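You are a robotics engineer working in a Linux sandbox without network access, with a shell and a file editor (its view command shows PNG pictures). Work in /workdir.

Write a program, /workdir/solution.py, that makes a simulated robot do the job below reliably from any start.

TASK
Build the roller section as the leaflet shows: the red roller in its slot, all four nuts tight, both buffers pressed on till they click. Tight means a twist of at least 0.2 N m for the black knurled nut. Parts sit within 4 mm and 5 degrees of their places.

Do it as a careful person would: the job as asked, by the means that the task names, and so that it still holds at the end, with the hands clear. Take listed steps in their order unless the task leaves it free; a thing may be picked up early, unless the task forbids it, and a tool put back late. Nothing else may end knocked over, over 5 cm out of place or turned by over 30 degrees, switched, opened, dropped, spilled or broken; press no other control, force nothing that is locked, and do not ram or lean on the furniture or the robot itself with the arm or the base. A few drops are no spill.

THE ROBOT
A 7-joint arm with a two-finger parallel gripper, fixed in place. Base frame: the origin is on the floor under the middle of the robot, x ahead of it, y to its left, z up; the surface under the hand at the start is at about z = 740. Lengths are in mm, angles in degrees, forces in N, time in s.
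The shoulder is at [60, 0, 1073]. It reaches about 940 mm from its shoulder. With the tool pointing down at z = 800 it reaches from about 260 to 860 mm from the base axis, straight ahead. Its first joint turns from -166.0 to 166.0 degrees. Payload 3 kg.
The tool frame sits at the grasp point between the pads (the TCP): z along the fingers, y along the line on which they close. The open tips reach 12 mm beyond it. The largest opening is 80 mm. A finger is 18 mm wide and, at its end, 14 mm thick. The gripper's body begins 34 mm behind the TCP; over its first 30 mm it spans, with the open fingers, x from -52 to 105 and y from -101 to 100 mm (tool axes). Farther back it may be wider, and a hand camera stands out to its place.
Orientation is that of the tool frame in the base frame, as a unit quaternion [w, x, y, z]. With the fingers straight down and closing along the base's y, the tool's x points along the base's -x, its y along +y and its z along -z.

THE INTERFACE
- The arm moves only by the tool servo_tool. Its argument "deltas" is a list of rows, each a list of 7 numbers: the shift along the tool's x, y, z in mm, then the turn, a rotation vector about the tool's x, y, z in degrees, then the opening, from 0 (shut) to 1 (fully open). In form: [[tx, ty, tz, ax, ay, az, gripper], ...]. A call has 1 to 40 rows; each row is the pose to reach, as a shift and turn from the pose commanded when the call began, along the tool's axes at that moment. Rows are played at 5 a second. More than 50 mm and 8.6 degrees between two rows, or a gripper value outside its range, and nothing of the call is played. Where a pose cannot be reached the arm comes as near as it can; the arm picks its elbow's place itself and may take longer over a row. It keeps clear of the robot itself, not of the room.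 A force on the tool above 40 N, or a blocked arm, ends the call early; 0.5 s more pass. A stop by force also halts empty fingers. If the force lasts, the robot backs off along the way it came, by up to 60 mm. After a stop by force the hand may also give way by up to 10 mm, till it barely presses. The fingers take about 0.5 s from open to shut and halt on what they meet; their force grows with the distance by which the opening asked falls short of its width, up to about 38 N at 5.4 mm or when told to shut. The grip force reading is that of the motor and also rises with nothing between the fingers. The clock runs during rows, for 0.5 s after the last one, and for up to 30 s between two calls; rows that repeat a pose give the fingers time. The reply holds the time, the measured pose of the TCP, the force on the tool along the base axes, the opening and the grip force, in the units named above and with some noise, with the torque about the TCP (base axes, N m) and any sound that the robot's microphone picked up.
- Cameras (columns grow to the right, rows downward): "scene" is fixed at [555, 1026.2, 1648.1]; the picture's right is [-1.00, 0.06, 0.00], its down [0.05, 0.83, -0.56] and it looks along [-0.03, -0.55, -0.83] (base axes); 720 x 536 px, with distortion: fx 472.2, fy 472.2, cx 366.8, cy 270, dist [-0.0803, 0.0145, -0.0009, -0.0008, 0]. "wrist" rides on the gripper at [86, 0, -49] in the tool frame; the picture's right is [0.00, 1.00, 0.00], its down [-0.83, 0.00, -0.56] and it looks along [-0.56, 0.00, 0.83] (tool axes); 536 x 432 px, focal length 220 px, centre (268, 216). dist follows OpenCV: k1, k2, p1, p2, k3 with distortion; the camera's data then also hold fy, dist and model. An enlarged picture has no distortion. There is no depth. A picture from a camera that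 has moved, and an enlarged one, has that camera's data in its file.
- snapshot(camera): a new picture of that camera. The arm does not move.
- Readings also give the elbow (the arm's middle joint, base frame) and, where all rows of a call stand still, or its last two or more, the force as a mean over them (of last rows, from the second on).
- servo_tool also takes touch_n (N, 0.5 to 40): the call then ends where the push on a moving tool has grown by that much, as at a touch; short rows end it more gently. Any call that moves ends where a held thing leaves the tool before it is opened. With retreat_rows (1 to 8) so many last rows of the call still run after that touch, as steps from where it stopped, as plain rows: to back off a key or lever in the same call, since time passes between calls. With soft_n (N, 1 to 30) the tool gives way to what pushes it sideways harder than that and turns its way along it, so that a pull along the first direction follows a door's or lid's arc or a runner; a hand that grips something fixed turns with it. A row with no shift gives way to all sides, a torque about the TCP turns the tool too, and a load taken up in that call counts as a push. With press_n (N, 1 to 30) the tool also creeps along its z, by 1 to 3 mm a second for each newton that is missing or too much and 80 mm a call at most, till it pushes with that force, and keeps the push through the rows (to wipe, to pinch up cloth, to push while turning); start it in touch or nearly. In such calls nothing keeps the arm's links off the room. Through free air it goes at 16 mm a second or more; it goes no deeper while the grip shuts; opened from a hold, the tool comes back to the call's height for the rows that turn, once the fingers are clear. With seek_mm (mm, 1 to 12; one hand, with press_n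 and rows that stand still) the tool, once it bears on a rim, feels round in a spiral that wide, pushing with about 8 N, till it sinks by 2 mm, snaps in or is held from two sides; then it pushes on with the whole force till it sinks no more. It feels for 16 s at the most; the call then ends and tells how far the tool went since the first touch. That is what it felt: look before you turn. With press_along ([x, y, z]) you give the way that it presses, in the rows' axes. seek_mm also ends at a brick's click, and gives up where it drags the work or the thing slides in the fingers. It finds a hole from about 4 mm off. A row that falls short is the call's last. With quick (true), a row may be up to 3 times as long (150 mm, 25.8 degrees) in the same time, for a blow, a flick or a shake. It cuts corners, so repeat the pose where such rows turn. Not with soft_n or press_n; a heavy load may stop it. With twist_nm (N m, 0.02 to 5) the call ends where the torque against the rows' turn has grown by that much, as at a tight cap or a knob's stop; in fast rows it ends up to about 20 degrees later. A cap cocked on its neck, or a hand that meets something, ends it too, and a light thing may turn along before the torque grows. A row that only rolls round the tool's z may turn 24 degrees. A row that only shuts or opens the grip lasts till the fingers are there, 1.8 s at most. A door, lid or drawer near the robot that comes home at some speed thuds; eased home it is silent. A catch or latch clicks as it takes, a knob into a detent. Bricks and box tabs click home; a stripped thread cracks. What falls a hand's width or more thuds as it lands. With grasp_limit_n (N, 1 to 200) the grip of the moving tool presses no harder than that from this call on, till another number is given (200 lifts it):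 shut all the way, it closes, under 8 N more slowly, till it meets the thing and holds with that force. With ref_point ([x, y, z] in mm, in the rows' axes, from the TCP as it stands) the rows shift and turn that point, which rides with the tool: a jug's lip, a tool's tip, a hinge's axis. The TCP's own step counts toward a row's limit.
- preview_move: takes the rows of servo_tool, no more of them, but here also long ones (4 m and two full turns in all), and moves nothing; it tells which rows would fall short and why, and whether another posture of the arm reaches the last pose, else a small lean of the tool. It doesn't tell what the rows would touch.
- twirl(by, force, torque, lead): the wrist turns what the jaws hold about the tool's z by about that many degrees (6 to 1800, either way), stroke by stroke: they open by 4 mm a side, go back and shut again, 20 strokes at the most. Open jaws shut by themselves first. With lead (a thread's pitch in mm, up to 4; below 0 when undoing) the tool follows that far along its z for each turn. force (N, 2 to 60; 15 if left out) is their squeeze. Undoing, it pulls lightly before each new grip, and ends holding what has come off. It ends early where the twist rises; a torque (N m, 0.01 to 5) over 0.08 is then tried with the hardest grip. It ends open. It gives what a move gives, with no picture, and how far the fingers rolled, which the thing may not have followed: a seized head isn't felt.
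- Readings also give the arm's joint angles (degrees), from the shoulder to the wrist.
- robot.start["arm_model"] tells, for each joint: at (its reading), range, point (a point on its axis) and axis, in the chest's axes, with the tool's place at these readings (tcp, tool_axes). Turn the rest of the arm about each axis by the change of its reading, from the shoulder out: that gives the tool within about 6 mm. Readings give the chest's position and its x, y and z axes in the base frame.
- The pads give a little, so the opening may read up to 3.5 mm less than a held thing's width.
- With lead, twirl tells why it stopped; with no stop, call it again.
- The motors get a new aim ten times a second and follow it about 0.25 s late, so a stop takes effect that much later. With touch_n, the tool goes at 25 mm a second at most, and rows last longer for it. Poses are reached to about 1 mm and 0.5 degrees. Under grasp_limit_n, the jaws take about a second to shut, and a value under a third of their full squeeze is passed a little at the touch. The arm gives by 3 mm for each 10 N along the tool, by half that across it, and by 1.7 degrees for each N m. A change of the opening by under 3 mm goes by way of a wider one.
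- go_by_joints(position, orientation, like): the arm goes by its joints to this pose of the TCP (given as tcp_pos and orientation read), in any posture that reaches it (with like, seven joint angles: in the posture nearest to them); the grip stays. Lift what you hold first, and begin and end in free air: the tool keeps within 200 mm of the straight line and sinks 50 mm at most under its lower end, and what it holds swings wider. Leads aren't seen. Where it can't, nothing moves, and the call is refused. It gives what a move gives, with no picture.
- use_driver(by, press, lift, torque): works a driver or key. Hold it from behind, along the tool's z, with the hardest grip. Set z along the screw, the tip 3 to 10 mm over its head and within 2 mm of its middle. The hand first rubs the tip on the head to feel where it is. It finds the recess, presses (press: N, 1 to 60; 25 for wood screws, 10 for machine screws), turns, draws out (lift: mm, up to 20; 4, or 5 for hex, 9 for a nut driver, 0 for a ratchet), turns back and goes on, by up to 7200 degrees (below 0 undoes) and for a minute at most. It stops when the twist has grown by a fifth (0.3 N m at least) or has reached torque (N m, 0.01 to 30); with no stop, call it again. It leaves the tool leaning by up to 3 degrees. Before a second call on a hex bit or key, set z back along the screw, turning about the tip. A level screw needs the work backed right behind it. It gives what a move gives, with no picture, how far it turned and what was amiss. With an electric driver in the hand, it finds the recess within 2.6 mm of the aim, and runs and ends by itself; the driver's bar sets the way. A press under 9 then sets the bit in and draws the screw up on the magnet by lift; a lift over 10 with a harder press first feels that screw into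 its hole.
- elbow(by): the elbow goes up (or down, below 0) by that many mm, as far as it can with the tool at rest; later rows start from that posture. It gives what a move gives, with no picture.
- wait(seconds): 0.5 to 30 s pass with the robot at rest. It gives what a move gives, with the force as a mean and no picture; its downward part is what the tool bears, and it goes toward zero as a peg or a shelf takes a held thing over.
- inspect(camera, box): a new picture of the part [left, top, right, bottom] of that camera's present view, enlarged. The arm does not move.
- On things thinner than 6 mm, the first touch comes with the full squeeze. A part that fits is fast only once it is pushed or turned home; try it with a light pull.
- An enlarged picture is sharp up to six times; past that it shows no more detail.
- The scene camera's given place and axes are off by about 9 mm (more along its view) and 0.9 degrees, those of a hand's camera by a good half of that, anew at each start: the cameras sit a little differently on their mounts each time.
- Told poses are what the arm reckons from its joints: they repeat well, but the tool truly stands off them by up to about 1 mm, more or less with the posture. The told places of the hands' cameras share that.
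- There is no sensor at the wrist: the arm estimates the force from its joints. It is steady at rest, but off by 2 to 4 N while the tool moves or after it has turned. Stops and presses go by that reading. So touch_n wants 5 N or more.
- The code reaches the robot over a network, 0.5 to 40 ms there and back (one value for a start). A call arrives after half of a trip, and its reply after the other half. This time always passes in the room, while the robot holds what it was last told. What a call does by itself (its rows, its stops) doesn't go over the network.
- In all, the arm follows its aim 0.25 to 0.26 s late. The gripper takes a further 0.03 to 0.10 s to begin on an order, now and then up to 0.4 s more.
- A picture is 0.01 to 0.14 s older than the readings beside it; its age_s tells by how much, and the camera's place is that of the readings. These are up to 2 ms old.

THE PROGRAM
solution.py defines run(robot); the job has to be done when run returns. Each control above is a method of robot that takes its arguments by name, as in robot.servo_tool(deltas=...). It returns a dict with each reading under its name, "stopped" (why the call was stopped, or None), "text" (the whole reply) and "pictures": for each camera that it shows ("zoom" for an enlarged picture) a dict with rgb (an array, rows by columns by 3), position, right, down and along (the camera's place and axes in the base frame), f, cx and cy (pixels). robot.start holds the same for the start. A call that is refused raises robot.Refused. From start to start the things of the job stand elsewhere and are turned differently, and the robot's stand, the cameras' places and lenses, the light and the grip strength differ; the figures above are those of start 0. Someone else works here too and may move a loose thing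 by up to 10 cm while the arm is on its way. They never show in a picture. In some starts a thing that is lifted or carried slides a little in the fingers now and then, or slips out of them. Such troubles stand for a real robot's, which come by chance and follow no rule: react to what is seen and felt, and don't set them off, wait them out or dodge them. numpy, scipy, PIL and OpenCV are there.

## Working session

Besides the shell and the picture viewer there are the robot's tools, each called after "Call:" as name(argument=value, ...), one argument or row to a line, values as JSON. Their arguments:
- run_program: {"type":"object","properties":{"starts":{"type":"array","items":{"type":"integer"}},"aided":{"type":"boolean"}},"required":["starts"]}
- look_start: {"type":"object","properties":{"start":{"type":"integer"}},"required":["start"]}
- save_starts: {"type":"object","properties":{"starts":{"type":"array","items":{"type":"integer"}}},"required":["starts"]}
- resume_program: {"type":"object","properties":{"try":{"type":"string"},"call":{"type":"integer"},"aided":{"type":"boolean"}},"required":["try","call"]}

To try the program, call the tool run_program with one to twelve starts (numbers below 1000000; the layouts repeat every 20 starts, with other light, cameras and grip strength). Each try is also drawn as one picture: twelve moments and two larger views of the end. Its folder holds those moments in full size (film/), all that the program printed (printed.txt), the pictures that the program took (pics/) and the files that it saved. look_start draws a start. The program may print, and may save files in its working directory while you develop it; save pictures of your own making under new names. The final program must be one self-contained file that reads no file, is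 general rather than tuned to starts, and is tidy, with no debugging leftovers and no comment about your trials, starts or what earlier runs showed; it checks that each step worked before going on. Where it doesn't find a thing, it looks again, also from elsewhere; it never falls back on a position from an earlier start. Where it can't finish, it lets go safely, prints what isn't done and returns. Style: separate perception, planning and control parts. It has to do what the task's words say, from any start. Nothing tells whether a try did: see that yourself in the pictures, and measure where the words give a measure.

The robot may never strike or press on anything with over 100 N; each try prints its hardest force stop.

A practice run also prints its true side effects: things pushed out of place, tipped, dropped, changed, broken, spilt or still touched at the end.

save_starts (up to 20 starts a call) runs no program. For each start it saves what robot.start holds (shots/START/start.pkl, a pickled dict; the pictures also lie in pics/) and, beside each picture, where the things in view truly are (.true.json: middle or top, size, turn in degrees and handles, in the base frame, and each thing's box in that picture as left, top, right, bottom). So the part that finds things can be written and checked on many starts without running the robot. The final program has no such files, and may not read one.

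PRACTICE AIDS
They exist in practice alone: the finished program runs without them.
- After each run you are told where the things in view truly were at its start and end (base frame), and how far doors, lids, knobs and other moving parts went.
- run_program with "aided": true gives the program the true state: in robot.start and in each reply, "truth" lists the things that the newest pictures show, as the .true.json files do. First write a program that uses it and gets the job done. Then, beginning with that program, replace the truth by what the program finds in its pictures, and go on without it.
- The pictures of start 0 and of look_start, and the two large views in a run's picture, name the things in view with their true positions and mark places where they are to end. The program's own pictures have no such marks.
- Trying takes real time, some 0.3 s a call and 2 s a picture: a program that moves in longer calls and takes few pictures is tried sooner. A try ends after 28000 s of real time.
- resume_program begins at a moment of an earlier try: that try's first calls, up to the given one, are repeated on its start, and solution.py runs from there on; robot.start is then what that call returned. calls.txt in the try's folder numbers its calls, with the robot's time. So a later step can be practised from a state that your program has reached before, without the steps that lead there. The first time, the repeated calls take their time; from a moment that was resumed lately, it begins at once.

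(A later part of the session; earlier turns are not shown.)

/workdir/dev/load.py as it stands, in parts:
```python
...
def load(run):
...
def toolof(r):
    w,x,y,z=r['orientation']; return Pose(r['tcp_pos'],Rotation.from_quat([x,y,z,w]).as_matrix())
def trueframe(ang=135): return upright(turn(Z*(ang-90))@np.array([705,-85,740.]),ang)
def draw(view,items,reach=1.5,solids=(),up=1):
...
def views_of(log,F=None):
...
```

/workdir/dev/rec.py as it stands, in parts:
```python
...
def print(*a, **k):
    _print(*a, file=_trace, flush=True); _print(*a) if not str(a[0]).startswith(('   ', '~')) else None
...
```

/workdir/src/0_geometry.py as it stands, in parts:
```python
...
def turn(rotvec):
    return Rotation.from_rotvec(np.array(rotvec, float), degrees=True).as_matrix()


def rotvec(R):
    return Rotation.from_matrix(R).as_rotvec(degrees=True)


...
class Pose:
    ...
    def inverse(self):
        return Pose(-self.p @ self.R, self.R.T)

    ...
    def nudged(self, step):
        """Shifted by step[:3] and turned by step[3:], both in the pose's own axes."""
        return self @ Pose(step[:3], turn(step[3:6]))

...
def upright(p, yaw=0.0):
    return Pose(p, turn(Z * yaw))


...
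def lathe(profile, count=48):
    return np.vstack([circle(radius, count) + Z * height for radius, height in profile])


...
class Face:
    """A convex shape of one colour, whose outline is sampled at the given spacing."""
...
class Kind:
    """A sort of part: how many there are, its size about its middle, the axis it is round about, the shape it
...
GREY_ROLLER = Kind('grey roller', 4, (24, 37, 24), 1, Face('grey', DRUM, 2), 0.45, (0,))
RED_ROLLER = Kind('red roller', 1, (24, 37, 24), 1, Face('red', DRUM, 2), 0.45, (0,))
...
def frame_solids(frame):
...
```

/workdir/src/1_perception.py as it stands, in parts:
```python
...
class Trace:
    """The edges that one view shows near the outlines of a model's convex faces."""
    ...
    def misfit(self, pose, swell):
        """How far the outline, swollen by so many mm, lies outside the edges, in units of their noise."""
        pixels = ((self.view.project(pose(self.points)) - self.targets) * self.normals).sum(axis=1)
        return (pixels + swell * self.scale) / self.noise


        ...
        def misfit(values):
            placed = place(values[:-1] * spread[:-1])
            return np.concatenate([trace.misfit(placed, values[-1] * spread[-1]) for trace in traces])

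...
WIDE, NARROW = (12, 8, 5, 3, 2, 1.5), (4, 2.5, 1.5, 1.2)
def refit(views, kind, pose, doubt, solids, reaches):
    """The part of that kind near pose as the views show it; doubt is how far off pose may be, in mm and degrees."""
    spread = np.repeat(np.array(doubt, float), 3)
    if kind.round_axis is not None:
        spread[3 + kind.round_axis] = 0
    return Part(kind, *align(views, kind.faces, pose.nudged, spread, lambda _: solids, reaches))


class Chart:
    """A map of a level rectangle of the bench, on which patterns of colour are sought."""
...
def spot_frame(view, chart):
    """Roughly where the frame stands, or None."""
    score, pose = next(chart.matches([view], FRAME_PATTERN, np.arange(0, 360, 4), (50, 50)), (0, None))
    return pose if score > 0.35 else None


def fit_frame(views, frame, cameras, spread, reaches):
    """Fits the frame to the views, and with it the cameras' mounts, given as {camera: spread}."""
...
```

View /workdir/runs/010_start1/film.png

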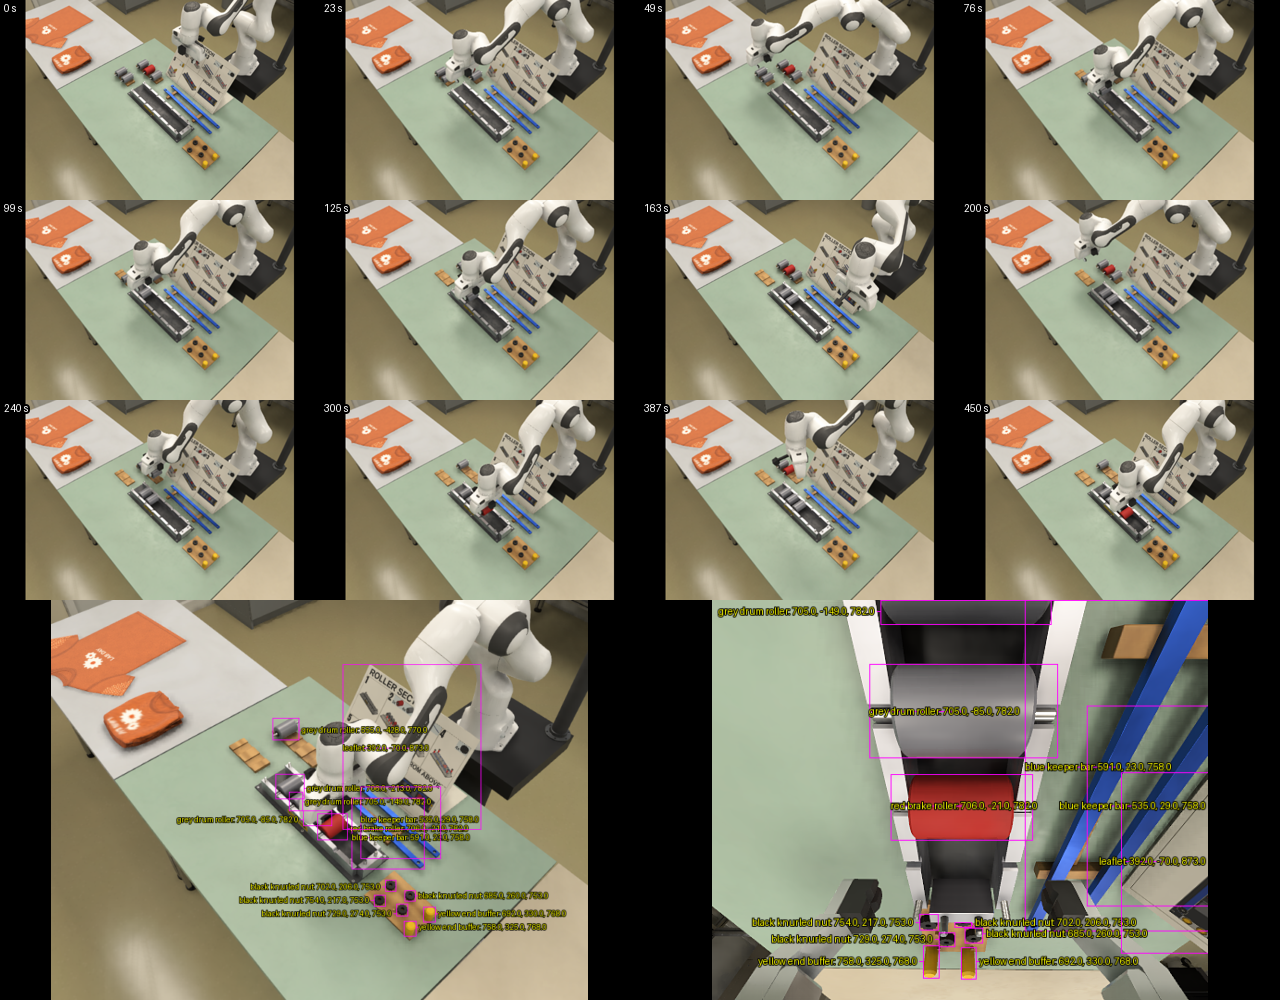

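```bash
cd /workdir; cut -c1-200 runs/010_start1/trace.txt | sed -n '151,422p' | grep -v "servo n=4 " | grep -v "== measure_grip" | grep -v "^~     \(nut\|buffer\|keeper\)" | grep -v "^~ find_parts" | cut -c1-170
```

```text
   #130 servo n=7  p=[545.9, -427.0, 886.3] F=[1.4, -0.8, -1.7] w=79.9 q3=-20 q7=-140 t=176.3 
~ measure grey roller [ 554.38 -426.08  769.21] x[-0.02  1.    0.  ] z[0. 0. 1.] seen 0.36 (0.0s)
roller 3: the grey roller is not where it was
~ == recover  real 108
~ == fetch roller 3 real 108
~ == survey  real 108
   #132 servo n=25  p=[616.7, -272.5, 1078.8] F=[0.3, -7.4, -3.8] w=79.9 q3=-31 q7=-4 t=181.9 
   #134 servo n=15  p=[575.3, 212.7, 1081.2] F=[0.9, -4.7, -3.0] w=79.9 q3=-4 q7=-0 t=185.5 
   #136 servo n=10  p=[555.0, -26.2, 1079.9] F=[0.7, -6.1, -2.7] w=79.9 q3=-16 q7=2 t=188.1 
~ find_leaflet (array([489.2 , -71.43, 741.26]), np.float64(88.9137542895598)) (1.2s)
~     grey roller [ 554.87 -291.62  769.94] x[-0.03  1.   -0.  ] z[-0.06 -0.    1.  ] seen 0.74
~     grey roller [ 555.29 -428.06  770.01] x[0.01 1.   0.  ] z[ 0.01 -0.    1.  ] seen 0.62 (0.8s)
~     red roller [ 554.77 -360.1   770.  ] x[-0.02  1.   -0.  ] z[-0.04 -0.    1.  ] seen 0.86 (0.7s)
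~ plan_pick tool [ 555.29 -428.06  788.51] yaw/lean (np.float64(89.28583952206681), array([ 0.,  0., -0.])) open 80.0 w 74 (0.0s)
   #139 servo n=22  p=[635.7, -430.3, 886.3] F=[-0.6, -0.5, -0.2] w=79.9 q3=-24 q7=-137 t=199.2 
   #140 elbow n=0 {'by': 8.330403428246882} p=[635.6, -430.5, 886.1] F=[-0.9, -0.6, -1.2] w=79.9 q3=-19 q7=-135 t=200.2 
   #142 servo n=7  p=[545.3, -427.7, 884.2] F=[1.4, 0.0, 0.0] w=79.9 q3=-21 q7=-140 t=202.2 
~ measure grey roller [ 554.5  -426.28  769.14] x[-0.02  1.   -0.  ] z[-0. -0.  1.] seen 0.39 (0.0s)
roller 3: the grey roller is not where it was
~ == recover  real 126
~ == fetch roller 3 real 126
~ == survey  real 126
   #144 servo n=19  p=[715.2, -85.7, 1080.6] F=[-0.4, -0.1, -0.6] w=79.9 q3=-6 q7=-161 t=206.6 
   #146 servo n=10  p=[734.5, -348.8, 1080.1] F=[-1.1, 1.0, -1.6] w=79.9 q3=-11 q7=-163 t=209.2 
   #148 servo n=17  p=[654.3, 211.9, 1076.4] F=[0.4, -0.7, -0.1] w=79.9 q3=9 q7=-158 t=213.2 
~ find_leaflet (array([487.78, -70.31, 743.87]), np.float64(88.93809675154847)) (1.2s)
~     grey roller [ 555.96 -291.58  770.29] x[0. 1. 0.] z[ 0. -0.  1.] seen 0.67
~     grey roller [ 893.55 -626.71  772.07] x[-0.01  1.    0.  ] z[-0. -0.  1.] seen 0.64 (0.8s)
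~     red roller [ 555.4  -359.59  770.56] x[-0.  1.  0.] z[-0.01 -0.    1.  ] seen 0.86 (0.6s)
~ plan_pick None (0.0s)
~ plan_pick tool [ 555.96 -291.58  788.79] yaw/lean (np.float64(269.9948145367171), array([ 0.,  0., -0.])) open 80.0 w 74 (0.0s)
   #151 servo n=22  p=[636.1, -294.0, 886.8] F=[-0.9, -1.1, -1.0] w=79.9 q3=-15 q7=-124 t=225.1 
   #153 servo n=6  p=[545.6, -291.1, 885.8] F=[1.0, -0.5, -1.1] w=79.9 q3=-16 q7=-127 t=226.9 
~ measure grey roller [ 554.56 -290.68  769.71] x[-0.04  1.    0.  ] z[0. 0. 1.] seen 0.52 (0.0s)
~ plan_pick tool [ 554.56 -290.68  788.21] yaw/lean (np.float64(272.01281003423253), array([-0.,  0.,  0.])) open 80.0 w 74 (0.0s)
   #155 servo n=3  p=[554.2, -290.8, 857.6] F=[1.0, -0.2, -1.6] w=79.9 q3=-17 q7=-130 t=228.2 
   #157 servo n=6 {'touch_n': 10} p=[554.3, -290.6, 816.2] F=[0.3, -0.6, 0.9] w=79.9 q3=-14 q7=-131 t=230.8 
   #161 servo n=9 {'touch_n': 7} p=[554.6, -291.1, 788.4] F=[-0.9, 0.5, 1.2] w=79.9 q3=-13 q7=-133 t=237.1 
   #162 servo n=3  p=[554.7, -291.1, 788.4] F=[-0.9, 0.6, 1.0] w=73.1 q3=-13 q7=-133 t=238.4 ['mean force: [-0.73, 0.51, 1.13]']
   #163 servo n=6  p=[554.4, -290.8, 812.7] F=[-0.5, 0.0, -3.6] w=73.1 q3=-14 q7=-132 t=240.1 
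   #164 servo n=6  p=[554.1, -290.6, 873.1] F=[0.2, -0.3, -2.0] w=73.1 q3=-16 q7=-129 t=241.9 
~ == place roller 3 real 150
   #165 servo n=13  p=[705.0, -84.5, 870.9] F=[-1.8, -1.2, 0.5] w=73.1 q3=-11 q7=-103 t=245.1 
   #166 servo n=8  p=[704.9, -85.1, 836.3] F=[-0.9, -1.3, 0.9] w=73.1 q3=-10 q7=-103 t=247.2 ['mean force: [-0.92, -1.32, 0.74]']
~ measure_grip (array([-0.17,  0.23, 17.53]), array([-0.14, -0.  , -2.17]), 'part', array([704.7 , -84.51, 818.95]))
~ measure_grip (array([-0.29,  0.12, 17.56]), array([-0.06, -0.  , -2.46]), 'part', array([704.42, -85.08, 818.05]))
~ measure_grip (array([-0.25,  0.2 , 17.52]), array([-0.08, -0.  , -2.34]), 'part', array([704.47, -85.09, 818.88]))
~ measure_grip (array([-0.22,  0.18, 17.5 ]), array([-0.06, -0.  , -2.42]), 'part', array([704.79, -84.78, 818.01]))
   #186 servo n=8 {'touch_n': 7} p=[704.5, -84.4, 811.1] F=[0.0, 0.3, -0.6] w=73.1 q3=-10 q7=-106 t=264.5 
   #187 servo n=9 {'touch_n': 7} p=[704.9, -84.3, 800.6] F=[0.4, 2.3, 0.6] w=73.1 q3=-10 q7=-106 t=266.8 
   #188 servo n=3  p=[705.0, -85.3, 799.9] F=[0.3, 0.1, -0.5] w=79.9 q3=-10 q7=-106 t=268.1 ['mean force: [0.1, 0.7, -0.05]']
   #189 servo n=10  p=[705.5, -85.8, 859.9] F=[0.3, 0.6, -0.8] w=79.9 q3=-11 q7=-105 t=270.6 
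roller 3 [-0.32 -0.94  1.07] [-0.09 -0.   -0.08] 0.7135922330097088
~ == fetch roller 4 real 170
~ plan_pick tool [ 555.4  -359.59  789.06] yaw/lean (np.float64(270.0363969357901), array([-0., -0.,  0.])) open 80.0 w 74 (0.0s)
   #192 servo n=11  p=[635.7, -361.2, 884.5] F=[0.8, 0.9, -0.1] w=79.9 q3=-15 q7=-129 t=273.6 
   #194 servo n=7  p=[544.9, -358.3, 885.9] F=[2.2, 0.6, -1.2] w=79.9 q3=-18 q7=-133 t=275.6 
~ measure red roller [ 554.35 -358.11  768.2 ] x[-0.01  1.    0.  ] z[0. 0. 1.] seen 0.73 (0.0s)
~ plan_pick tool [ 554.35 -358.11  786.7 ] yaw/lean (np.float64(270.5970417637902), array([-0.,  0.,  0.])) open 80.0 w 74 (0.0s)
   #196 servo n=3  p=[554.8, -358.8, 855.7] F=[0.3, 0.8, -0.7] w=79.9 q3=-16 q7=-134 t=276.9 
   #198 servo n=6 {'touch_n': 10} p=[554.7, -357.7, 814.5] F=[-0.5, -0.3, -0.2] w=79.9 q3=-14 q7=-135 t=279.5 
   #202 servo n=10 {'touch_n': 7} p=[554.2, -357.7, 786.0] F=[0.1, -0.8, 1.5] w=79.9 q3=-13 q7=-136 t=286.0 
   #203 servo n=3  p=[554.5, -357.7, 786.3] F=[0.2, -0.7, 1.1] w=73.4 q3=-13 q7=-136 t=287.3 ['mean force: [0.22, -0.71, 1.22]']
   #204 servo n=6  p=[553.7, -357.8, 811.8] F=[-0.8, -1.1, -2.0] w=73.4 q3=-15 q7=-136 t=289.0 
   #205 servo n=6  p=[553.9, -358.4, 871.9] F=[0.5, -0.6, -1.3] w=73.4 q3=-16 q7=-134 t=290.8 
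~ == place roller 4 real 179
   #206 servo n=17  p=[704.5, -19.9, 872.1] F=[-0.4, -1.6, -0.7] w=73.4 q3=-9 q7=-97 t=294.8 
   #207 servo n=8  p=[704.3, -21.1, 836.7] F=[0.4, -0.3, 0.0] w=73.4 q3=-10 q7=-97 t=296.9 ['mean force: [0.43, -0.43, 0.15]']
~ measure_grip (array([ 1.7 ,  1.07, 15.66]), array([ 0.14, -0.  , -0.97]), 'part', array([703.52, -22.49, 821.14]))
~ == put_back  real 185
   #212 servo n=17  p=[552.2, -356.8, 856.6] F=[0.3, 1.8, 0.4] w=73.4 q3=-15 q7=-134 t=303.9 
   #213 servo n=27 {'touch_n': 7} p=[555.6, -357.7, 786.6] F=[-1.1, -2.2, 0.3] w=73.4 q3=-13 q7=-136 t=309.8 
   #214 servo n=3  p=[555.6, -357.8, 786.7] F=[-0.9, -2.2, 1.4] w=79.9 q3=-13 q7=-137 t=311.0 ['mean force: [-0.93, -2.26, 1.17]']
   #215 servo n=10  p=[555.4, -357.6, 846.8] F=[0.4, -2.4, -2.0] w=79.9 q3=-15 q7=-135 t=313.5 
roller 4: the red roller sits badly in the fingers
~ == recover  real 192
   #216 servo n=6 {'touch_n': 25} p=[555.0, -358.0, 869.8] F=[0.1, 0.7, 0.1] w=79.9 q3=-16 q7=-134 t=315.4 
~ == fetch roller 4 real 192
~ == survey  real 192
   #217 servo n=25  p=[615.9, -273.0, 1080.1] F=[0.6, -5.5, -0.3] w=79.9 q3=-22 q7=-3 t=321.0 
   #219 servo n=15  p=[575.8, 212.5, 1080.2] F=[0.2, -3.0, 0.2] w=79.9 q3=3 q7=0 t=324.6 
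   #221 servo n=10  p=[556.4, -25.5, 1080.2] F=[0.4, -3.7, 0.9] w=79.9 q3=-14 q7=2 t=327.2 
~ find_leaflet (array([489.23, -71.22, 741.17]), np.float64(88.90562784610417)) (1.7s)
~     grey roller [ 554.75 -427.64  770.02] x[-0.04  1.   -0.  ] z[-0.05 -0.    1.  ] seen 0.61 (1.1s)
~     red roller [ 554.96 -359.46  771.09] x[-0.02  1.   -0.  ] z[-0.03 -0.    1.  ] seen 0.93 (1.0s)
~ plan_pick tool [ 554.96 -359.46  789.59] yaw/lean (np.float64(91.21590692282182), array([-0.,  0.,  0.])) open 80.0 w 74 (0.1s)
   #224 servo n=22  p=[633.8, -362.1, 888.5] F=[-1.7, 1.6, 3.9] w=79.9 q3=-21 q7=-131 t=341.9 
   #226 servo n=6  p=[544.9, -358.2, 885.9] F=[-1.2, 1.5, 2.3] w=79.9 q3=-22 q7=-135 t=343.8 
~ measure red roller [ 555.2  -358.52  768.71] x[-0.02  1.   -0.  ] z[-0. -0.  1.] seen 0.74 (0.0s)
~ plan_pick tool [ 555.2  -358.52  787.21] yaw/lean (np.float64(271.31354729909754), array([-0., -0.,  0.])) open 80.0 w 74 (0.0s)
   #228 servo n=3  p=[555.5, -358.9, 857.1] F=[-1.2, 0.5, 0.6] w=79.9 q3=-22 q7=-139 t=345.0 
   #230 servo n=6 {'touch_n': 10} p=[554.1, -358.9, 814.6] F=[0.7, -0.2, 2.1] w=79.9 q3=-20 q7=-140 t=347.6 
   #234 servo n=10 {'touch_n': 7} p=[555.2, -358.9, 787.0] F=[-0.7, 0.6, 1.5] w=79.9 q3=-17 q7=-141 t=354.2 
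   #235 servo n=3  p=[554.9, -358.8, 787.0] F=[-0.8, 0.2, 1.0] w=73.4 q3=-17 q7=-141 t=355.5 ['mean force: [-0.78, 0.28, 1.15]']
   #236 servo n=6  p=[555.1, -357.8, 812.1] F=[-0.5, 0.6, -2.5] w=73.4 q3=-18 q7=-140 t=357.2 
   #237 servo n=6  p=[555.1, -358.0, 872.3] F=[0.3, 0.0, -1.8] w=73.4 q3=-22 q7=-138 t=358.9 
~ == place roller 4 real 223
   #238 servo n=17  p=[705.3, -21.4, 870.0] F=[-0.3, -0.7, -1.5] w=73.4 q3=-15 q7=-99 t=363.0 
   #239 servo n=8  p=[704.0, -20.5, 836.4] F=[0.4, 0.6, -0.7] w=73.4 q3=-15 q7=-100 t=365.2 ['mean force: [0.31, 0.66, -0.31]']
~ measure_grip (array([ 0.77,  0.96, 16.39]), array([-0.24,  0.  , -1.6 ]), 'part', array([703.55, -21.62, 820.34]))
~ == put_back  real 229
   #243 servo n=17  p=[555.1, -358.4, 857.7] F=[-1.1, 1.9, 0.1] w=73.4 q3=-20 q7=-137 t=370.8 
   #244 servo n=27 {'touch_n': 7} p=[554.4, -358.7, 787.1] F=[1.0, -1.6, -0.5] w=73.4 q3=-17 q7=-141 t=376.7 
   #245 servo n=3  p=[554.4, -358.7, 787.1] F=[1.3, -1.8, 0.4] w=79.9 q3=-17 q7=-141 t=378.1 ['mean force: [1.13, -1.73, 0.28]']
   #246 servo n=10  p=[554.2, -359.3, 847.3] F=[0.0, -1.8, -2.7] w=79.9 q3=-20 q7=-138 t=380.6 
roller 4: the red roller sits badly in the fingers
~ == recover  real 237
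   #247 servo n=6 {'touch_n': 25} p=[554.4, -359.0, 869.6] F=[-0.2, 0.4, -0.8] w=79.9 q3=-20 q7=-137 t=382.5 
~ == fetch roller 4 real 238
~ == survey  real 238
   #248 servo n=18  p=[714.9, -86.8, 1081.5] F=[-0.6, 0.6, 1.6] w=79.9 q3=-7 q7=-162 t=386.6 
   #250 servo n=10  p=[734.3, -349.0, 1078.1] F=[0.0, 2.0, 2.1] w=79.9 q3=-14 q7=-164 t=389.2 
   #252 servo n=17  p=[656.2, 212.4, 1079.6] F=[-0.1, 1.2, 1.5] w=79.9 q3=5 q7=-158 t=393.3 
~ find_leaflet (array([487.6 , -70.44, 743.67]), np.float64(88.90696909702787)) (1.4s)
~     grey roller [ 878.07 -628.12  770.41] x[-0.  1.  0.] z[-0.01 -0.    1.  ] seen 0.63 (0.9s)
~     red roller [ 555.41 -359.35  770.61] x[-0.  1.  0.] z[-0.01 -0.    1.  ] seen 0.93 (0.8s)
~ plan_pick tool [ 555.41 -359.35  789.11] yaw/lean (np.float64(270.15707919905566), array([-0.,  0.,  0.])) open 80.0 w 74 (0.0s)
   #255 servo n=23  p=[637.7, -360.6, 883.3] F=[0.6, 0.6, 1.7] w=79.9 q3=-20 q7=-132 t=407.4 
   #257 servo n=7  p=[545.6, -358.5, 885.1] F=[2.1, 0.1, 0.9] w=79.9 q3=-22 q7=-136 t=409.4 
~ measure red roller [ 553.99 -358.35  768.58] x[-0.  1.  0.] z[-0. -0.  1.] seen 0.73 (0.0s)
~ plan_pick tool [ 553.99 -358.35  787.08] yaw/lean (np.float64(270.03166456850784), array([ 0., -0.,  0.])) open 80.0 w 74 (0.0s)
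   #259 servo n=3  p=[553.5, -358.5, 857.5] F=[1.0, 0.3, 1.4] w=79.9 q3=-22 q7=-137 t=410.7 
   #261 servo n=6 {'touch_n': 10} p=[554.7, -358.4, 814.3] F=[-0.1, -0.8, 0.0] w=79.9 q3=-19 q7=-139 t=413.3 
   #265 servo n=9 {'touch_n': 7} p=[553.6, -358.2, 787.7] F=[0.0, -0.9, 0.2] w=79.9 q3=-18 q7=-139 t=419.6 
   #266 servo n=3  p=[554.0, -358.2, 787.5] F=[-0.2, -0.9, 0.1] w=73.1 q3=-18 q7=-139 t=421.2 ['mean force: [0.04, -0.82, 0.39]']
   #267 servo n=6  p=[553.7, -357.7, 811.9] F=[0.3, -0.2, -1.7] w=73.1 q3=-19 q7=-138 t=422.9 
   #268 servo n=6  p=[554.1, -357.8, 872.3] F=[-0.6, -0.4, -1.5] w=73.1 q3=-23 q7=-137 t=424.6 
~ == place roller 4 real 265
   #269 servo n=17  p=[704.8, -20.6, 871.0] F=[-0.8, -1.5, -2.0] w=73.1 q3=-15 q7=-99 t=428.7 
   #270 servo n=8  p=[705.1, -20.9, 836.6] F=[0.0, 0.0, -0.3] w=73.1 q3=-14 q7=-100 t=430.8 ['mean force: [-0.23, 0.01, -0.2]']
~ measure_grip (array([ 1.49,  1.09, 16.64]), array([ 0.02,  0.  , -0.09]), 'part', array([703.07, -21.96, 820.23]))
~ measure_grip (array([ 1.32,  1.05, 16.76]), array([ 0.03, -0.  , -0.11]), 'part', array([705.34, -20.09, 818.62]))
~ measure_grip (array([ 1.32,  1.05, 16.75]), array([ 0.04, -0.  , -0.13]), 'part', array([704.61, -20.49, 817.93]))
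   #285 servo n=8 {'touch_n': 7} p=[705.2, -20.0, 810.4] F=[-0.2, 0.2, -0.8] w=73.1 q3=-14 q7=-101 t=444.1 
   #286 servo n=9 {'touch_n': 7} p=[705.8, -19.0, 799.4] F=[-0.4, 0.6, 0.5] w=73.1 q3=-14 q7=-101 t=446.4 
   #287 servo n=3  p=[705.8, -19.0, 799.4] F=[-0.1, 0.6, 0.8] w=79.9 q3=-14 q7=-101 t=447.7 ['mean force: [-0.06, 0.4, 0.62]']
   #288 servo n=10  p=[705.1, -18.9, 858.9] F=[0.3, -1.2, -1.7] w=79.9 q3=-15 q7=-99 t=450.3 
roller 4 [ 0.47 -2.22  0.63] [-0.06 -0.   -0.08] 0.824390243902439
~ == fetch roller 5 real 283
~ plan_pick None (0.0s)
Traceback (most recent call last):
  File "solution.py", line 1447, in run
    try: _run(REC)
         ~~~~^^^^^
  File "solution.py", line 1416, in run
    job.build()
    ~~~~~~~~~^^
  File "solution.py", line 1402, in build
    self.install(seat)
    ~~~~~~~~~~~~^^^^^^
  File "solution.py", line 1379, in install
    self.fetch(seat)
    ~~~~~~~~~~^^^^^^
  File "solution.py", line 1472, in g
    print('~ ==', name, getattr(a[0], 'name', '') if a else '', 'real %.0f' % (_time.time() - REC.t0)); r = f(self, *a, **k)
                                                                                                            ~^^^^^^^^^^^^^^^
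  File "solution.py", line 1191, in fetch
    views = self.examine(part)
  File "solution.py", line 1211, in examine
    found = measure(views, part, world.solids(without=part))
  File "solution.py", line 1456, in g
    t = _time.time(); r = f(*a, **k)
                          ~^^^^^^^^^
  File "solution.py", line 594, in measure
    fits = [refit(views, kind, start.pose, (5, 4), solids, WIDE) for start in starts]
            ~~~~~^^^^^^^^^^^^^^^^^^^^^^^^^^^^^^^^^^^^^^^^^^^^^^^
  File "solution.py", line 467, in refit
    return Part(kind, *align(views, kind.faces, pose.nudged, spread, lambda _: solids, reaches))
                       ~~~~~^^^^^^^^^^^^^^^^^^^^^^^^^^^^^^^^^^^^^^^^^^^^^^^^^^^^^^^^^^^^^^^^^^^
  File "solution.py", line 445, in align
    errors = misfit(x)
  File "solution.py", line 443, in misfit
    return np.concatenate([trace.misfit(placed, values[-1] * spread[-1]) for trace in traces])
           ~~~~~~~~~~~~~~^^^^^^^^^^^^^^^^^^^^^^^^^^^^^^^^^^^^^^^^^^^^^^^^^^^^^^^^^^^^^^^^^^^^^
ValueError: need at least one array to concatenate

real time 283.4166941642761
```

```bash
cd /workdir/dev; cat > p1.py <<'E'
from load import *
log=pickle.load(open('/workdir/runs/010_start1/log.pkl','rb'))
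cmd=toolof(log[0][2]); last=cmd
for i,(n,kw,r) in enumerate(log[1:120],1):
    if n=='servo_tool':
        d=kw['deltas'][-1]
        cmd=cmd.nudged(np.array(d[:6])); viam=last.nudged(np.array(d[:6]))
        m=toolof(r)
        print(i,len(kw['deltas']),'meas-cmd',m.p-cmd.p,rotvec(m.R@cmd.R.T),' meas-goal',m.p-viam.p,rotvec(m.R@viam.R.T), 'step',np.round(np.linalg.norm(d[:3]),1))
        last=m
    elif 'tcp_pos' in r: last=toolof(r)
E
python3 p1.py
```

```text
1 5 meas-cmd [-0.5  0.2 -0.3] [0. 0. 0.]  meas-goal [-0.5  0.2 -0.3] [0. 0. 0.] step 54.2
3 23 meas-cmd [ 0.06 -0.55  0.  ] [0.03 0.11 0.04]  meas-goal [ 0.56 -0.75  0.3 ] [0.03 0.11 0.04] step 211.5
5 9 meas-cmd [-0.51 -0.94 -0.52] [ 0.03 -0.04 -0.1 ]  meas-goal [-0.74 -0.41 -0.34] [ 0.   -0.15 -0.14] step 262.6
7 16 meas-cmd [ 0.23  0.16 -0.55] [-0.15 -0.01 -0.24]  meas-goal [-0.25  0.92 -0.23] [-0.18  0.03 -0.14] step 567.0
9 11 meas-cmd [-0.19 -0.53 -0.67] [-0.    0.08  0.19]  meas-goal [ 0.29 -0.37 -0.58] [0.15 0.09 0.43] step 191.4
11 18 meas-cmd [-0.59 -0.58 -0.9 ] [ 0.18 -0.02 -0.02]  meas-goal [-1.18 -0.1  -0.22] [ 0.19 -0.1  -0.21] step 273.5
14 16 meas-cmd [-0.19 -0.55 -0.16] [ 0.04 -0.15  0.12]  meas-goal [0.41 0.03 0.81] [-0.14 -0.13  0.14] step 36.2
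18 11 meas-cmd [ 0.13 -0.18 -0.19] [-0.02  0.15 -0.04]  meas-goal [0.32 0.07 0.84] [ 0.05  0.18 -0.04] step 299.7
21 16 meas-cmd [ 0.27 -0.43  0.17] [-0.07  0.25 -0.09]  meas-goal [ 0.13 -0.27  0.3 ] [-0.05  0.1  -0.05] step 36.0
24 17 meas-cmd [-0.35 -0.45 -0.11] [-0.02 -0.15 -0.12]  meas-goal [-1.   -0.21 -0.46] [ 0.05 -0.39 -0.03] step 234.4
29 18 meas-cmd [-0.3  -0.62 -0.45] [ 0.14 -0.15  0.19]  meas-goal [ 0.23 -0.12 -0.44] [0.16 0.   0.31] step 377.4
31 6 meas-cmd [-0.58 -0.27 -0.5 ] [-0.22  0.07  0.08]  meas-goal [-0.45  0.37  0.09] [-0.36  0.22 -0.12] step 52.7
33 6 meas-cmd [-0.66  0.36 -0.32] [0.03 0.22 0.05]  meas-goal [-0.01  0.73  0.29] [ 0.25  0.15 -0.03] step 40.2
35 6 meas-cmd [-0.41 -0.18 -0.28] [-0.08  0.12  0.02]  meas-goal [ 0.4  -0.56  0.05] [-0.12 -0.1  -0.03] step 42.7
36 4 meas-cmd [-1.1  -0.25 -0.55] [-0.2   0.08 -0.12]  meas-goal [-0.68 -0.07 -0.28] [-0.11 -0.04 -0.14] step 3.4
37 4 meas-cmd [-0.58 -0.32 -0.23] [-0.31  0.04 -0.27]  meas-goal [ 0.52 -0.07  0.32] [-0.11 -0.04 -0.14] step 0.7
38 4 meas-cmd [-0.06 -0.38 -0.01] [-0.43 -0.   -0.41]  meas-goal [ 0.52 -0.07  0.22] [-0.11 -0.04 -0.14] step 0.6
39 10 meas-cmd [-0.87  0.09  0.03] [-0.05  0.03  0.01]  meas-goal [-0.76  0.64  0.  ] [0.38 0.03 0.42] step 24.2
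40 3 meas-cmd [-0.17 -0.11  0.23] [-0.06  0.18 -0.09]  meas-goal [ 0.7 -0.2  0.2] [-0.01  0.15 -0.1 ] step 0.0
41 6 meas-cmd [ 0.11 -0.18 -0.07] [ 0.03  0.09 -0.16]  meas-goal [ 0.2 -0.1 -0.3] [ 0.09 -0.09 -0.07] step 25.0
42 6 meas-cmd [-0.2  -0.62 -0.47] [ 0.02  0.1  -0.08]  meas-goal [-0.4 -0.4 -0.4] [-0.01  0.01  0.08] step 60.0
43 13 meas-cmd [-0.   -0.15 -0.34] [-0.16  0.09 -0.26]  meas-goal [-0.15  0.47  0.04] [-0.18 -0.01 -0.18] step 245.1
44 8 meas-cmd [-0.21 -0.27 -0.3 ] [-0.09 -0.16 -0.11]  meas-goal [-0.15 -0.03  0.04] [ 0.07 -0.25  0.15] step 35.0
45 4 meas-cmd [-0.36 -0.3  -0.16] [-0.02 -0.41  0.04]  meas-goal [-0.15 -0.03  0.14] [ 0.07 -0.25  0.15] step 0.2
46 4 meas-cmd [-0.31 -0.33 -0.32] [-0.04  0.07  0.19]  meas-goal [ 0.05 -0.03 -0.16] [-0.02  0.48  0.15] step 0.2
49 4 meas-cmd [-0.11 -0.14 -0.07] [-0.    0.35  0.13]  meas-goal [0.2  0.18 0.26] [ 0.04  0.27 -0.06] step 2.3
50 4 meas-cmd [-0.65 -0.44 -0.29] [ 0.15 -0.01 -0.07]  meas-goal [-0.54 -0.29 -0.23] [ 0.15 -0.36 -0.2 ] step 0.3
51 4 meas-cmd [-0.3   0.07  0.28] [-0.19 -0.04 -0.27]  meas-goal [0.36 0.51 0.57] [-0.34 -0.03 -0.2 ] step 0.7
54 4 meas-cmd [-0.57 -0.44  0.23] [-0.44 -0.08 -0.37]  meas-goal [-0.27 -0.52 -0.05] [-0.24 -0.03 -0.1 ] step 1.9
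55 4 meas-cmd [-0.61 -0.79 -0.38] [-0.05  0.05 -0.13]  meas-goal [-0.04 -0.35 -0.61] [0.39 0.12 0.24] step 0.4
56 4 meas-cmd [-0.55 -0.34 -0.49] [-0.06  0.09  0.11]  meas-goal [ 0.06  0.45 -0.11] [-0.02  0.04  0.24] step 0.7
59 4 meas-cmd [-0.28 -0.01 -0.49] [-0.07  0.1   0.  ]  meas-goal [0.27 0.33 0.  ] [-0.01  0.01 -0.1 ] step 0.5
60 4 meas-cmd [-0.74 -0.21 -0.3 ] [-0.09  0.13 -0.22]  meas-goal [-0.46 -0.2   0.19] [-0.02  0.03 -0.22] step 0.7
61 4 meas-cmd [-0.4  -0.31 -0.01] [-0.1   0.16  0.05]  meas-goal [ 0.34 -0.1   0.29] [-0.02  0.03  0.27] step 0.5
64 4 meas-cmd [-0.59 -0.29 -0.1 ] [-0.09  0.12 -0.13]  meas-goal [-0.19  0.01 -0.08] [ 0.01 -0.05 -0.18] step 1.3
65 4 meas-cmd [-0.31 -0.22 -0.22] [-0.11  0.1   0.07]  meas-goal [ 0.28  0.07 -0.12] [-0.02 -0.02  0.19] step 0.5
66 4 meas-cmd [-0.03 -0.35  0.16] [-0.12  0.08 -0.22]  meas-goal [ 0.28 -0.13  0.38] [-0.02 -0.02 -0.29] step 0.3
69 8 meas-cmd [-0.67 -0.64 -0.72] [-0.12  0.09  0.08]  meas-goal [-0.6  -0.23 -0.88] [0.01 0.01 0.3 ] step 24.8
70 9 meas-cmd [-0.36 -0.04  0.37] [-0.05  0.03  0.27]  meas-goal [0.32 0.61 1.09] [ 0.07 -0.05  0.2 ] step 11.1
71 3 meas-cmd [-0.36 -0.04  0.37] [-0.13  0.11 -0.29]  meas-goal [0. 0. 0.] [-0.08  0.08 -0.57] step 0.0
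72 10 meas-cmd [-0.74 -0.1  -0.63] [-0.13  0.11 -0.29]  meas-goal [-0.5 -0.2 -1. ] [0. 0. 0.] step 60.0
75 8 meas-cmd [-0.87 -0.44 -0.33] [-0.11  0.2  -0.12]  meas-goal [ 0.65 -0.2  -0.  ] [0.02 0.09 0.17] step 167.7
77 6 meas-cmd [-0.36 -0.5  -0.12] [-0.05 -0.04  0.04]  meas-goal [ 0.56 -0.16  0.  ] [ 0.07 -0.24  0.17] step 51.4
79 3 meas-cmd [-0.61 -0.32  0.09] [ 0.02 -0.03 -0.04]  meas-goal [-0.27  0.2   0.2 ] [ 0.07  0.01 -0.09] step 28.4
81 6 meas-cmd [-0.74 -0.39  0.1 ] [ 0.09 -0.29 -0.12]  meas-goal [-0.15 -0.08  0.02] [ 0.07 -0.26 -0.08] step 42.1
82 4 meas-cmd [-0.99 -0.21  0.51] [-0.23  0.03 -0.28]  meas-goal [-0.27  0.17  0.41] [-0.32  0.32 -0.16] step 3.8
83 4 meas-cmd [-0.56 -1.05  0.02] [-0.23 -0.13  0.13]  meas-goal [ 0.43 -0.83 -0.49] [ 0.   -0.16  0.41] step 0.5
84 4 meas-cmd [-0.43 -0.68 -0.28] [0.17 0.11 0.06]  meas-goal [ 0.13  0.37 -0.29] [ 0.4   0.24 -0.08] step 1.1
85 9 meas-cmd [-0.55 -0.34  0.02] [ 0.17 -0.05 -0.1 ]  meas-goal [-0.07  0.27  0.31] [ 0.   -0.16 -0.16] step 23.7
86 3 meas-cmd [-0.55 -0.34  0.12] [ 0.26  0.19 -0.02]  meas-goal [0.  0.  0.1] [0.08 0.24 0.08] step 0.0
87 6 meas-cmd [-0.26 -1.25 -0.18] [ 0.34  0.11 -0.02]  meas-goal [ 0.2 -0.8 -0.3] [ 0.08 -0.08 -0.  ] step 25.0
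88 6 meas-cmd [-0.35 -0.8  -0.18] [ 0.34  0.11 -0.02]  meas-goal [-0.2  0.8  0. ] [0. 0. 0.] step 60.0
89 13 meas-cmd [-0.32 -0.61 -0.51] [0.08 0.19 0.13]  meas-goal [-0.03  0.17 -1.78] [-0.26  0.07  0.15] step 245.8
90 8 meas-cmd [ 0.14 -0.2   0.31] [-0.18  0.26  0.28]  meas-goal [0.57 0.37 0.82] [-0.26  0.07  0.15] step 33.2
91 4 meas-cmd [ 0.11 -0.63 -0.27] [-0.12  0.01 -0.14]  meas-goal [-0.03 -0.43 -0.58] [ 0.07 -0.25 -0.42] step 1.1
92 4 meas-cmd [-0.93 -0.56 -0.45] [-0.05 -0.24 -0.07]  meas-goal [-1.03  0.07 -0.18] [ 0.07 -0.25  0.07] step 0.7
95 4 meas-cmd [-0.31 -0.25 -0.14] [-0.21 -0.23 -0.01]  meas-goal [0.61 0.31 0.31] [-0.16  0.01  0.06] step 1.2
96 4 meas-cmd [ 0.18 -0.12 -0.6 ] [-0.06  0.2  -0.01]  meas-goal [ 0.5   0.13 -0.47] [ 0.15  0.43 -0.  ] step 0.5
97 4 meas-cmd [-0.22 -0.8  -0.17] [ 0.09 -0.02 -0.09]  meas-goal [-0.4  -0.67  0.43] [ 0.15 -0.22 -0.08] step 0.7
100 4 meas-cmd [-0.5   0.04  0.01] [-0.15 -0.05  0.01]  meas-goal [-0.28  0.84  0.17] [-0.24 -0.03  0.1 ] step 1.1
101 4 meas-cmd [-0.16 -0.81 -0.4 ] [-0.41 -0.01  0.04]  meas-goal [ 0.34 -0.85 -0.41] [-0.26  0.04  0.03] step 1.1
102 4 meas-cmd [-0.02 -0.86 -0.21] [0.06 0.12 0.08]  meas-goal [ 0.14 -0.05  0.19] [0.47 0.12 0.03] step 1.0
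105 4 meas-cmd [-0.1  -0.67 -0.23] [-0.16  0.3  -0.01]  meas-goal [-0.08  0.19 -0.02] [-0.23  0.19 -0.08] step 0.8
106 4 meas-cmd [-0.03 -0.46 -0.04] [-0.02  0.1  -0.08]  meas-goal [0.07 0.21 0.19] [ 0.15 -0.21 -0.07] step 0.6
107 4 meas-cmd [ 0.05 -0.25  0.15] [ 0.13 -0.11 -0.15]  meas-goal [0.07 0.21 0.19] [ 0.15 -0.21 -0.07] step 0.3
110 4 meas-cmd [-0.25 -0.88 -0.15] [-0.01  0.02 -0.13]  meas-goal [-0.3  -0.63 -0.31] [-0.14  0.13  0.02] step 0.6
111 4 meas-cmd [-0.03 -0.61  0.04] [-0.19  0.22 -0.1 ]  meas-goal [0.22 0.27 0.2 ] [-0.18  0.2   0.03] step 1.1
112 4 meas-cmd [ 0.09 -0.44 -0.06] [0.04 0.02 0.01]  meas-goal [ 0.12  0.17 -0.1 ] [ 0.23 -0.2   0.11] step 0.4
115 8 meas-cmd [-0.43 -0.89 -0.05] [ 0.23 -0.2  -0.02]  meas-goal [-0.51 -0.46  0.01] [ 0.19 -0.22 -0.03] step 24.2
116 9 meas-cmd [-0.57 -0.39  0.96] [-0.03 -0.11 -0.03]  meas-goal [-0.18  0.45  1.01] [-0.26  0.09 -0.01] step 11.7
117 3 meas-cmd [-0.37 -0.59 -0.24] [ 0.05 -0.02 -0.03]  meas-goal [ 0.2 -0.2 -1.2] [ 0.08  0.08 -0.  ] step 0.0
118 10 meas-cmd [-0.1  -0.54  0.36] [-0.03 -0.11 -0.03]  meas-goal [0.3 0.1 0.6] [-0.08 -0.08  0.  ] step 60.0
```

```bash
cd /workdir/dev; cat > p2.py <<'E'
from load import *
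log=load('010'); F=trueframe(90); cams,V=views_of(log,F)
W=[v for v in V if v.camera.name=='wrist' and v.i<24 and v.i!=10]
P,sup=fit_frame(W,F,{cams['wrist']:(5,5,7,.6,.6,.6)},(10,10,.3,.05,.05,2),(10,7,4,2.5,1.5,1.5)); print(P.p,sup,cams['wrist'].mount.p)
S=[v for v in V if v.camera.name=='scene' and 24<v.i<29]
Q=spot_frame(S[0],Chart(P,(300,300),6)); Q,_=fit_frame(S[:1],Q,{},(15,15,.1,.1,.1,3),(12,8,5,3))
cams['scene'].mount=P@Q.inverse()@cams['scene'].mount
print(fit_frame(S,P,{cams['scene']:(10,10,15,1,1,1)},(.01,)*6,(8,5,3,2,1.5))[1])
D={v.i:v for v in V}
if __name__=='__main__':
    ims=[]
    for i,pos,k in ((129,(555,-428,770),GREY_ROLLER),(131,(555,-428,770),GREY_ROLLER),(193,(555,-360,770),RED_ROLLER),(195,(555,-360,770),RED_ROLLER),(289,(705.5,-21,782),RED_ROLLER),(190,(705,-85,782),GREY_ROLLER)):
        ims.append(draw(D[i],[(upright(pos,90),k.faces)],3))
    cv2.imwrite('/tmp/a.png',np.vstack([np.hstack(ims[:3]),np.hstack(ims[3:])]))
E
python3 p2.py
```

```text
[704.61 -84.65 740.  ] 0.9301480860575579 [ 90.98  -0.66 -47.22]
0.9733036707452726
```

View /tmp/a.png

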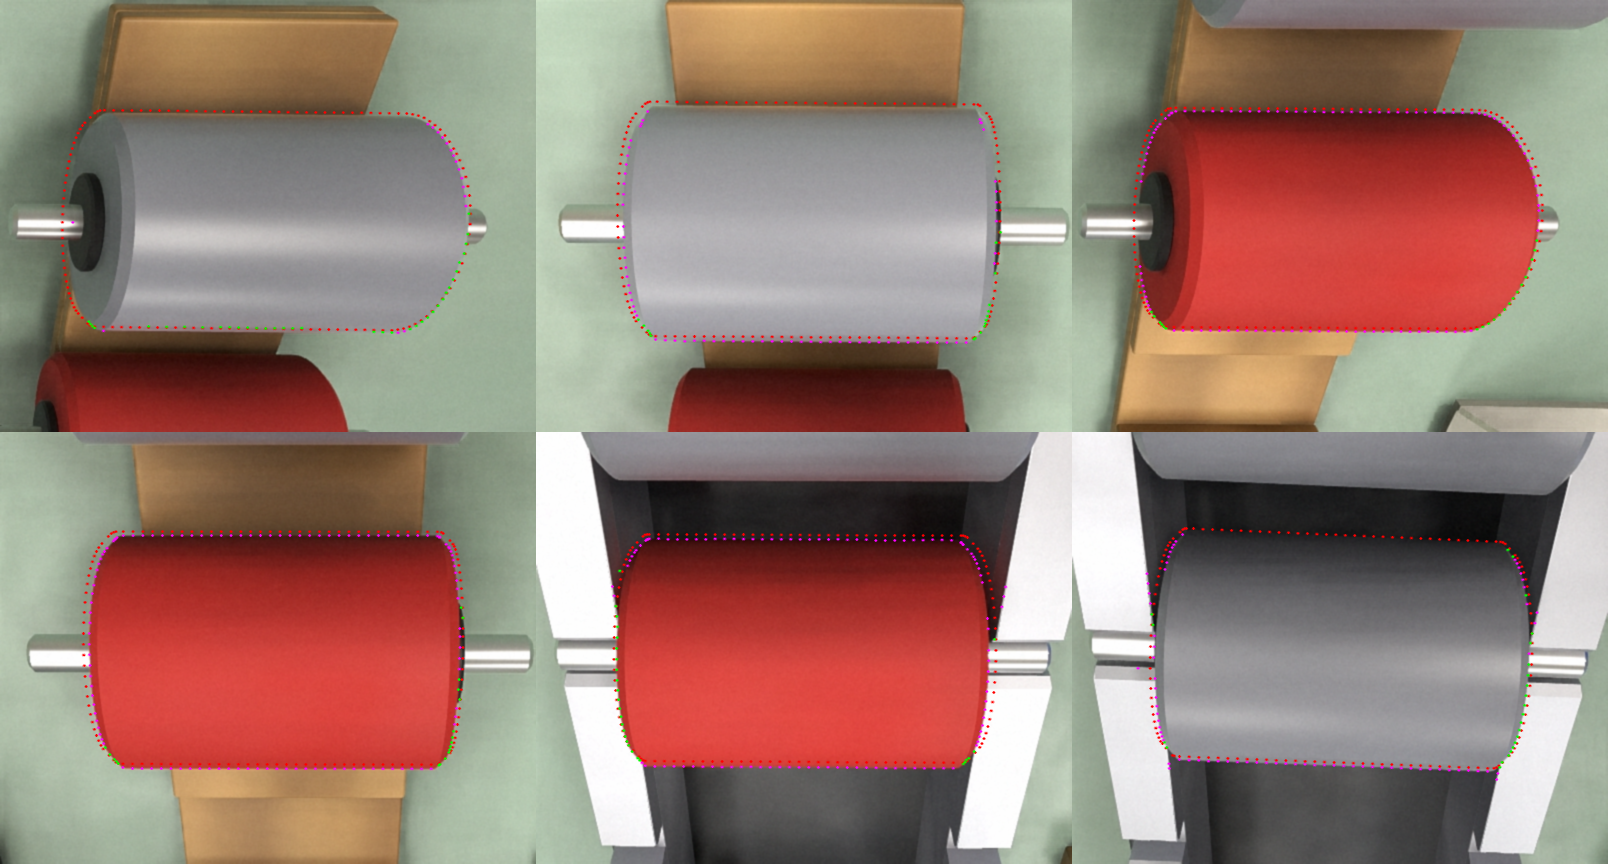

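```bash
cd /workdir/dev; cat > p3.py <<'E'
from p2 import *
cases=[((193,195),(555,-360,770)),((225,227),(555,-360,770)),((256,258),(555,-360,770)),((289,290),(705.5,-21,782)),((208,209),(704.3,-21,820)),((271,272),(705,-21,820))]
for R,L,c in [(24,35,2),(24,34,2),(24,34,1.5),(24,34,2.5),(24,33.5,2),(24,34.5,2),(24,34.5,2.5),(23.5,34,2),(24.5,34,2)]:
    dr=lathe([(R-c,-L),(R,-L+c),(R,L-c),(R-c,L)])@turn(X*90)
    k=Kind('r',1,(24,37,24),1,Face('red',dr,2),.45,(0,))
    out=[]
    for ii,pos in cases:
        vs=[D[i] for i in ii]; sol=frame_solids(P)
        f=refit(vs,k,upright(pos,90),(3,2),sol,WIDE)
        e=np.concatenate([ (lambda t:t.misfit(f.pose,0)*t.noise/t.scale)(Trace(v,f.pose,k.faces,sol,1.5)) for v in vs[:1]])
        out.append(f'{f.pose.p-pos} {f.seen:.2f} {np.median(abs(e)):.2f}')
    print((R,L,c),' | '.join(out))
E
python3 p3.py
```

```text
[704.61 -84.65 740.  ] 0.9301480860575579 [ 90.98  -0.66 -47.22]
0.9733036707452726Traceback (most recent call last):
  File "/workdir/dev/p3.py", line 8, in <module>
    vs=[D[i] for i in ii]; sol=frame_solids(P)
        ~^^^
KeyError: 208
```

```bash
cd /workdir/dev; sed -i 's/((208,209),(704.3,-21,820)),((271,272),(705,-21,820))/((210,211),(704.3,-21,820)),((242,241),(705,-21,820))/' p3.py; python3 - <<'E'
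from p2 import *
print([ (v.i,v.camera.name[0]+('z' if v.zoom else '')) for v in V if 190<v.i<291])
E
python3 p3.py
```

```text
[704.61 -84.65 740.  ] 0.9301480860575579 [ 90.98  -0.66 -47.22]
0.9733036707452726
[(191, 'sz'), (193, 'wz'), (195, 'wz'), (197, 'w'), (210, 'wz'), (211, 'sz'), (218, 'w'), (220, 'w'), (222, 'w'), (223, 's'), (225, 'wz'), (227, 'wz'), (229, 'w'), (241, 'wz'), (242, 'sz'), (249, 'w'), (251, 'w'), (253, 'w'), (254, 's'), (256, 'wz'), (258, 'wz'), (260, 'w'), (273, 'wz'), (274, 'sz'), (278, 'wz'), (279, 'sz'), (283, 'wz'), (284, 'sz'), (289, 'wz'), (290, 'sz')]
[704.61 -84.65 740.  ] 0.9301480860575579 [ 90.98  -0.66 -47.22]
0.9733036707452726
(24, 35, 2) [-0.75  1.89 -1.79] 0.73 0.39 | [ 0.2   1.47 -1.24] 0.74 0.26 | [-0.99  1.61 -1.34] 0.73 0.31 | [1.35 0.77 0.7 ] 0.82 0.07 | [-0.76 -1.53  1.17] 0.81 0.09 | [-1.45 -0.67  0.38] 0.81 0.03
(24, 34, 2) [-0.18  0.6   0.5 ] 0.96 0.08 | [0.4  0.36 0.75] 0.96 0.11 | [-0.39  0.36  0.86] 0.97 0.02 | [0.43 0.75 0.73] 0.97 0.08 | [ 0.22 -1.56  1.18] 1.00 0.07 | [-0.55 -0.73  0.4 ] 1.00 0.07
(24, 34, 1.5) [-0.27  0.92 -0.05] 0.96 0.09 | [0.31 0.65 0.24] 0.96 0.13 | [-0.5   0.7   0.28] 0.96 0.10 | [0.46 0.82 0.63] 0.96 0.10 | [ 0.18 -1.48  1.12] 1.00 0.11 | [-0.58 -0.65  0.37] 1.00 0.05
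(24, 34, 2.5) [-0.1   0.32  1.03] 0.96 0.13 | [0.48 0.04 1.3 ] 0.96 0.13 | [-0.31  0.07  1.39] 0.97 0.10 | [0.39 0.68 0.83] 0.98 0.10 | [ 0.25 -1.63  1.26] 1.00 0.18 | [-0.48 -0.8   0.43] 1.00 0.19
(24, 33.5, 2) [-0.03  0.13  1.35] 0.96 0.11 | [ 0.56 -0.11  1.59] 0.96 0.15 | [-0.23 -0.09  1.67] 0.97 0.13 | [0.24 0.66 0.9 ] 0.96 0.13 | [ 0.33 -1.68  1.3 ] 1.00 0.18 | [-0.11 -0.76  0.4 ] 0.84 0.12
(24, 34.5, 2) [-0.38  1.1  -0.41] 0.96 0.14 | [ 0.19  0.87 -0.16] 0.96 0.16 | [-0.64  0.91 -0.1 ] 0.96 0.12 | [0.57 0.85 0.56] 0.97 0.13 | [ 0.09 -1.42  1.07] 1.00 0.19 | [-0.68 -0.58  0.33] 1.00 0.10
(24, 34.5, 2.5) [-0.27  0.76  0.22] 0.96 0.06 | [0.3  0.52 0.48] 0.96 0.12 | [-0.49  0.5   0.63] 0.97 0.06 | [0.46 0.79 0.66] 0.97 0.11 | [ 0.17 -1.5   1.14] 1.00 0.09 | [-0.6  -0.66  0.37] 1.00 0.02
(23.5, 34, 2) [-0.27  0.72  0.26] 0.96 0.52 | [0.31 0.47 0.53] 0.96 0.40 | [-0.49  0.48  0.65] 0.97 0.44 | [0.47 0.81 0.63] 0.97 0.52 | [ 0.17 -1.47  1.18] 1.00 0.51 | [-0.6  -0.64  0.41] 1.00 0.49
(24.5, 34, 2) [-0.13  0.54  0.62] 0.96 0.37 | [0.47 0.27 0.93] 0.96 0.44 | [-0.31  0.29  1.02] 0.96 0.48 | [0.37 0.69 0.82] 0.97 0.40 | [ 0.27 -1.62  1.22] 1.00 0.41 | [-0.49 -0.81  0.37] 1.00 0.34
```

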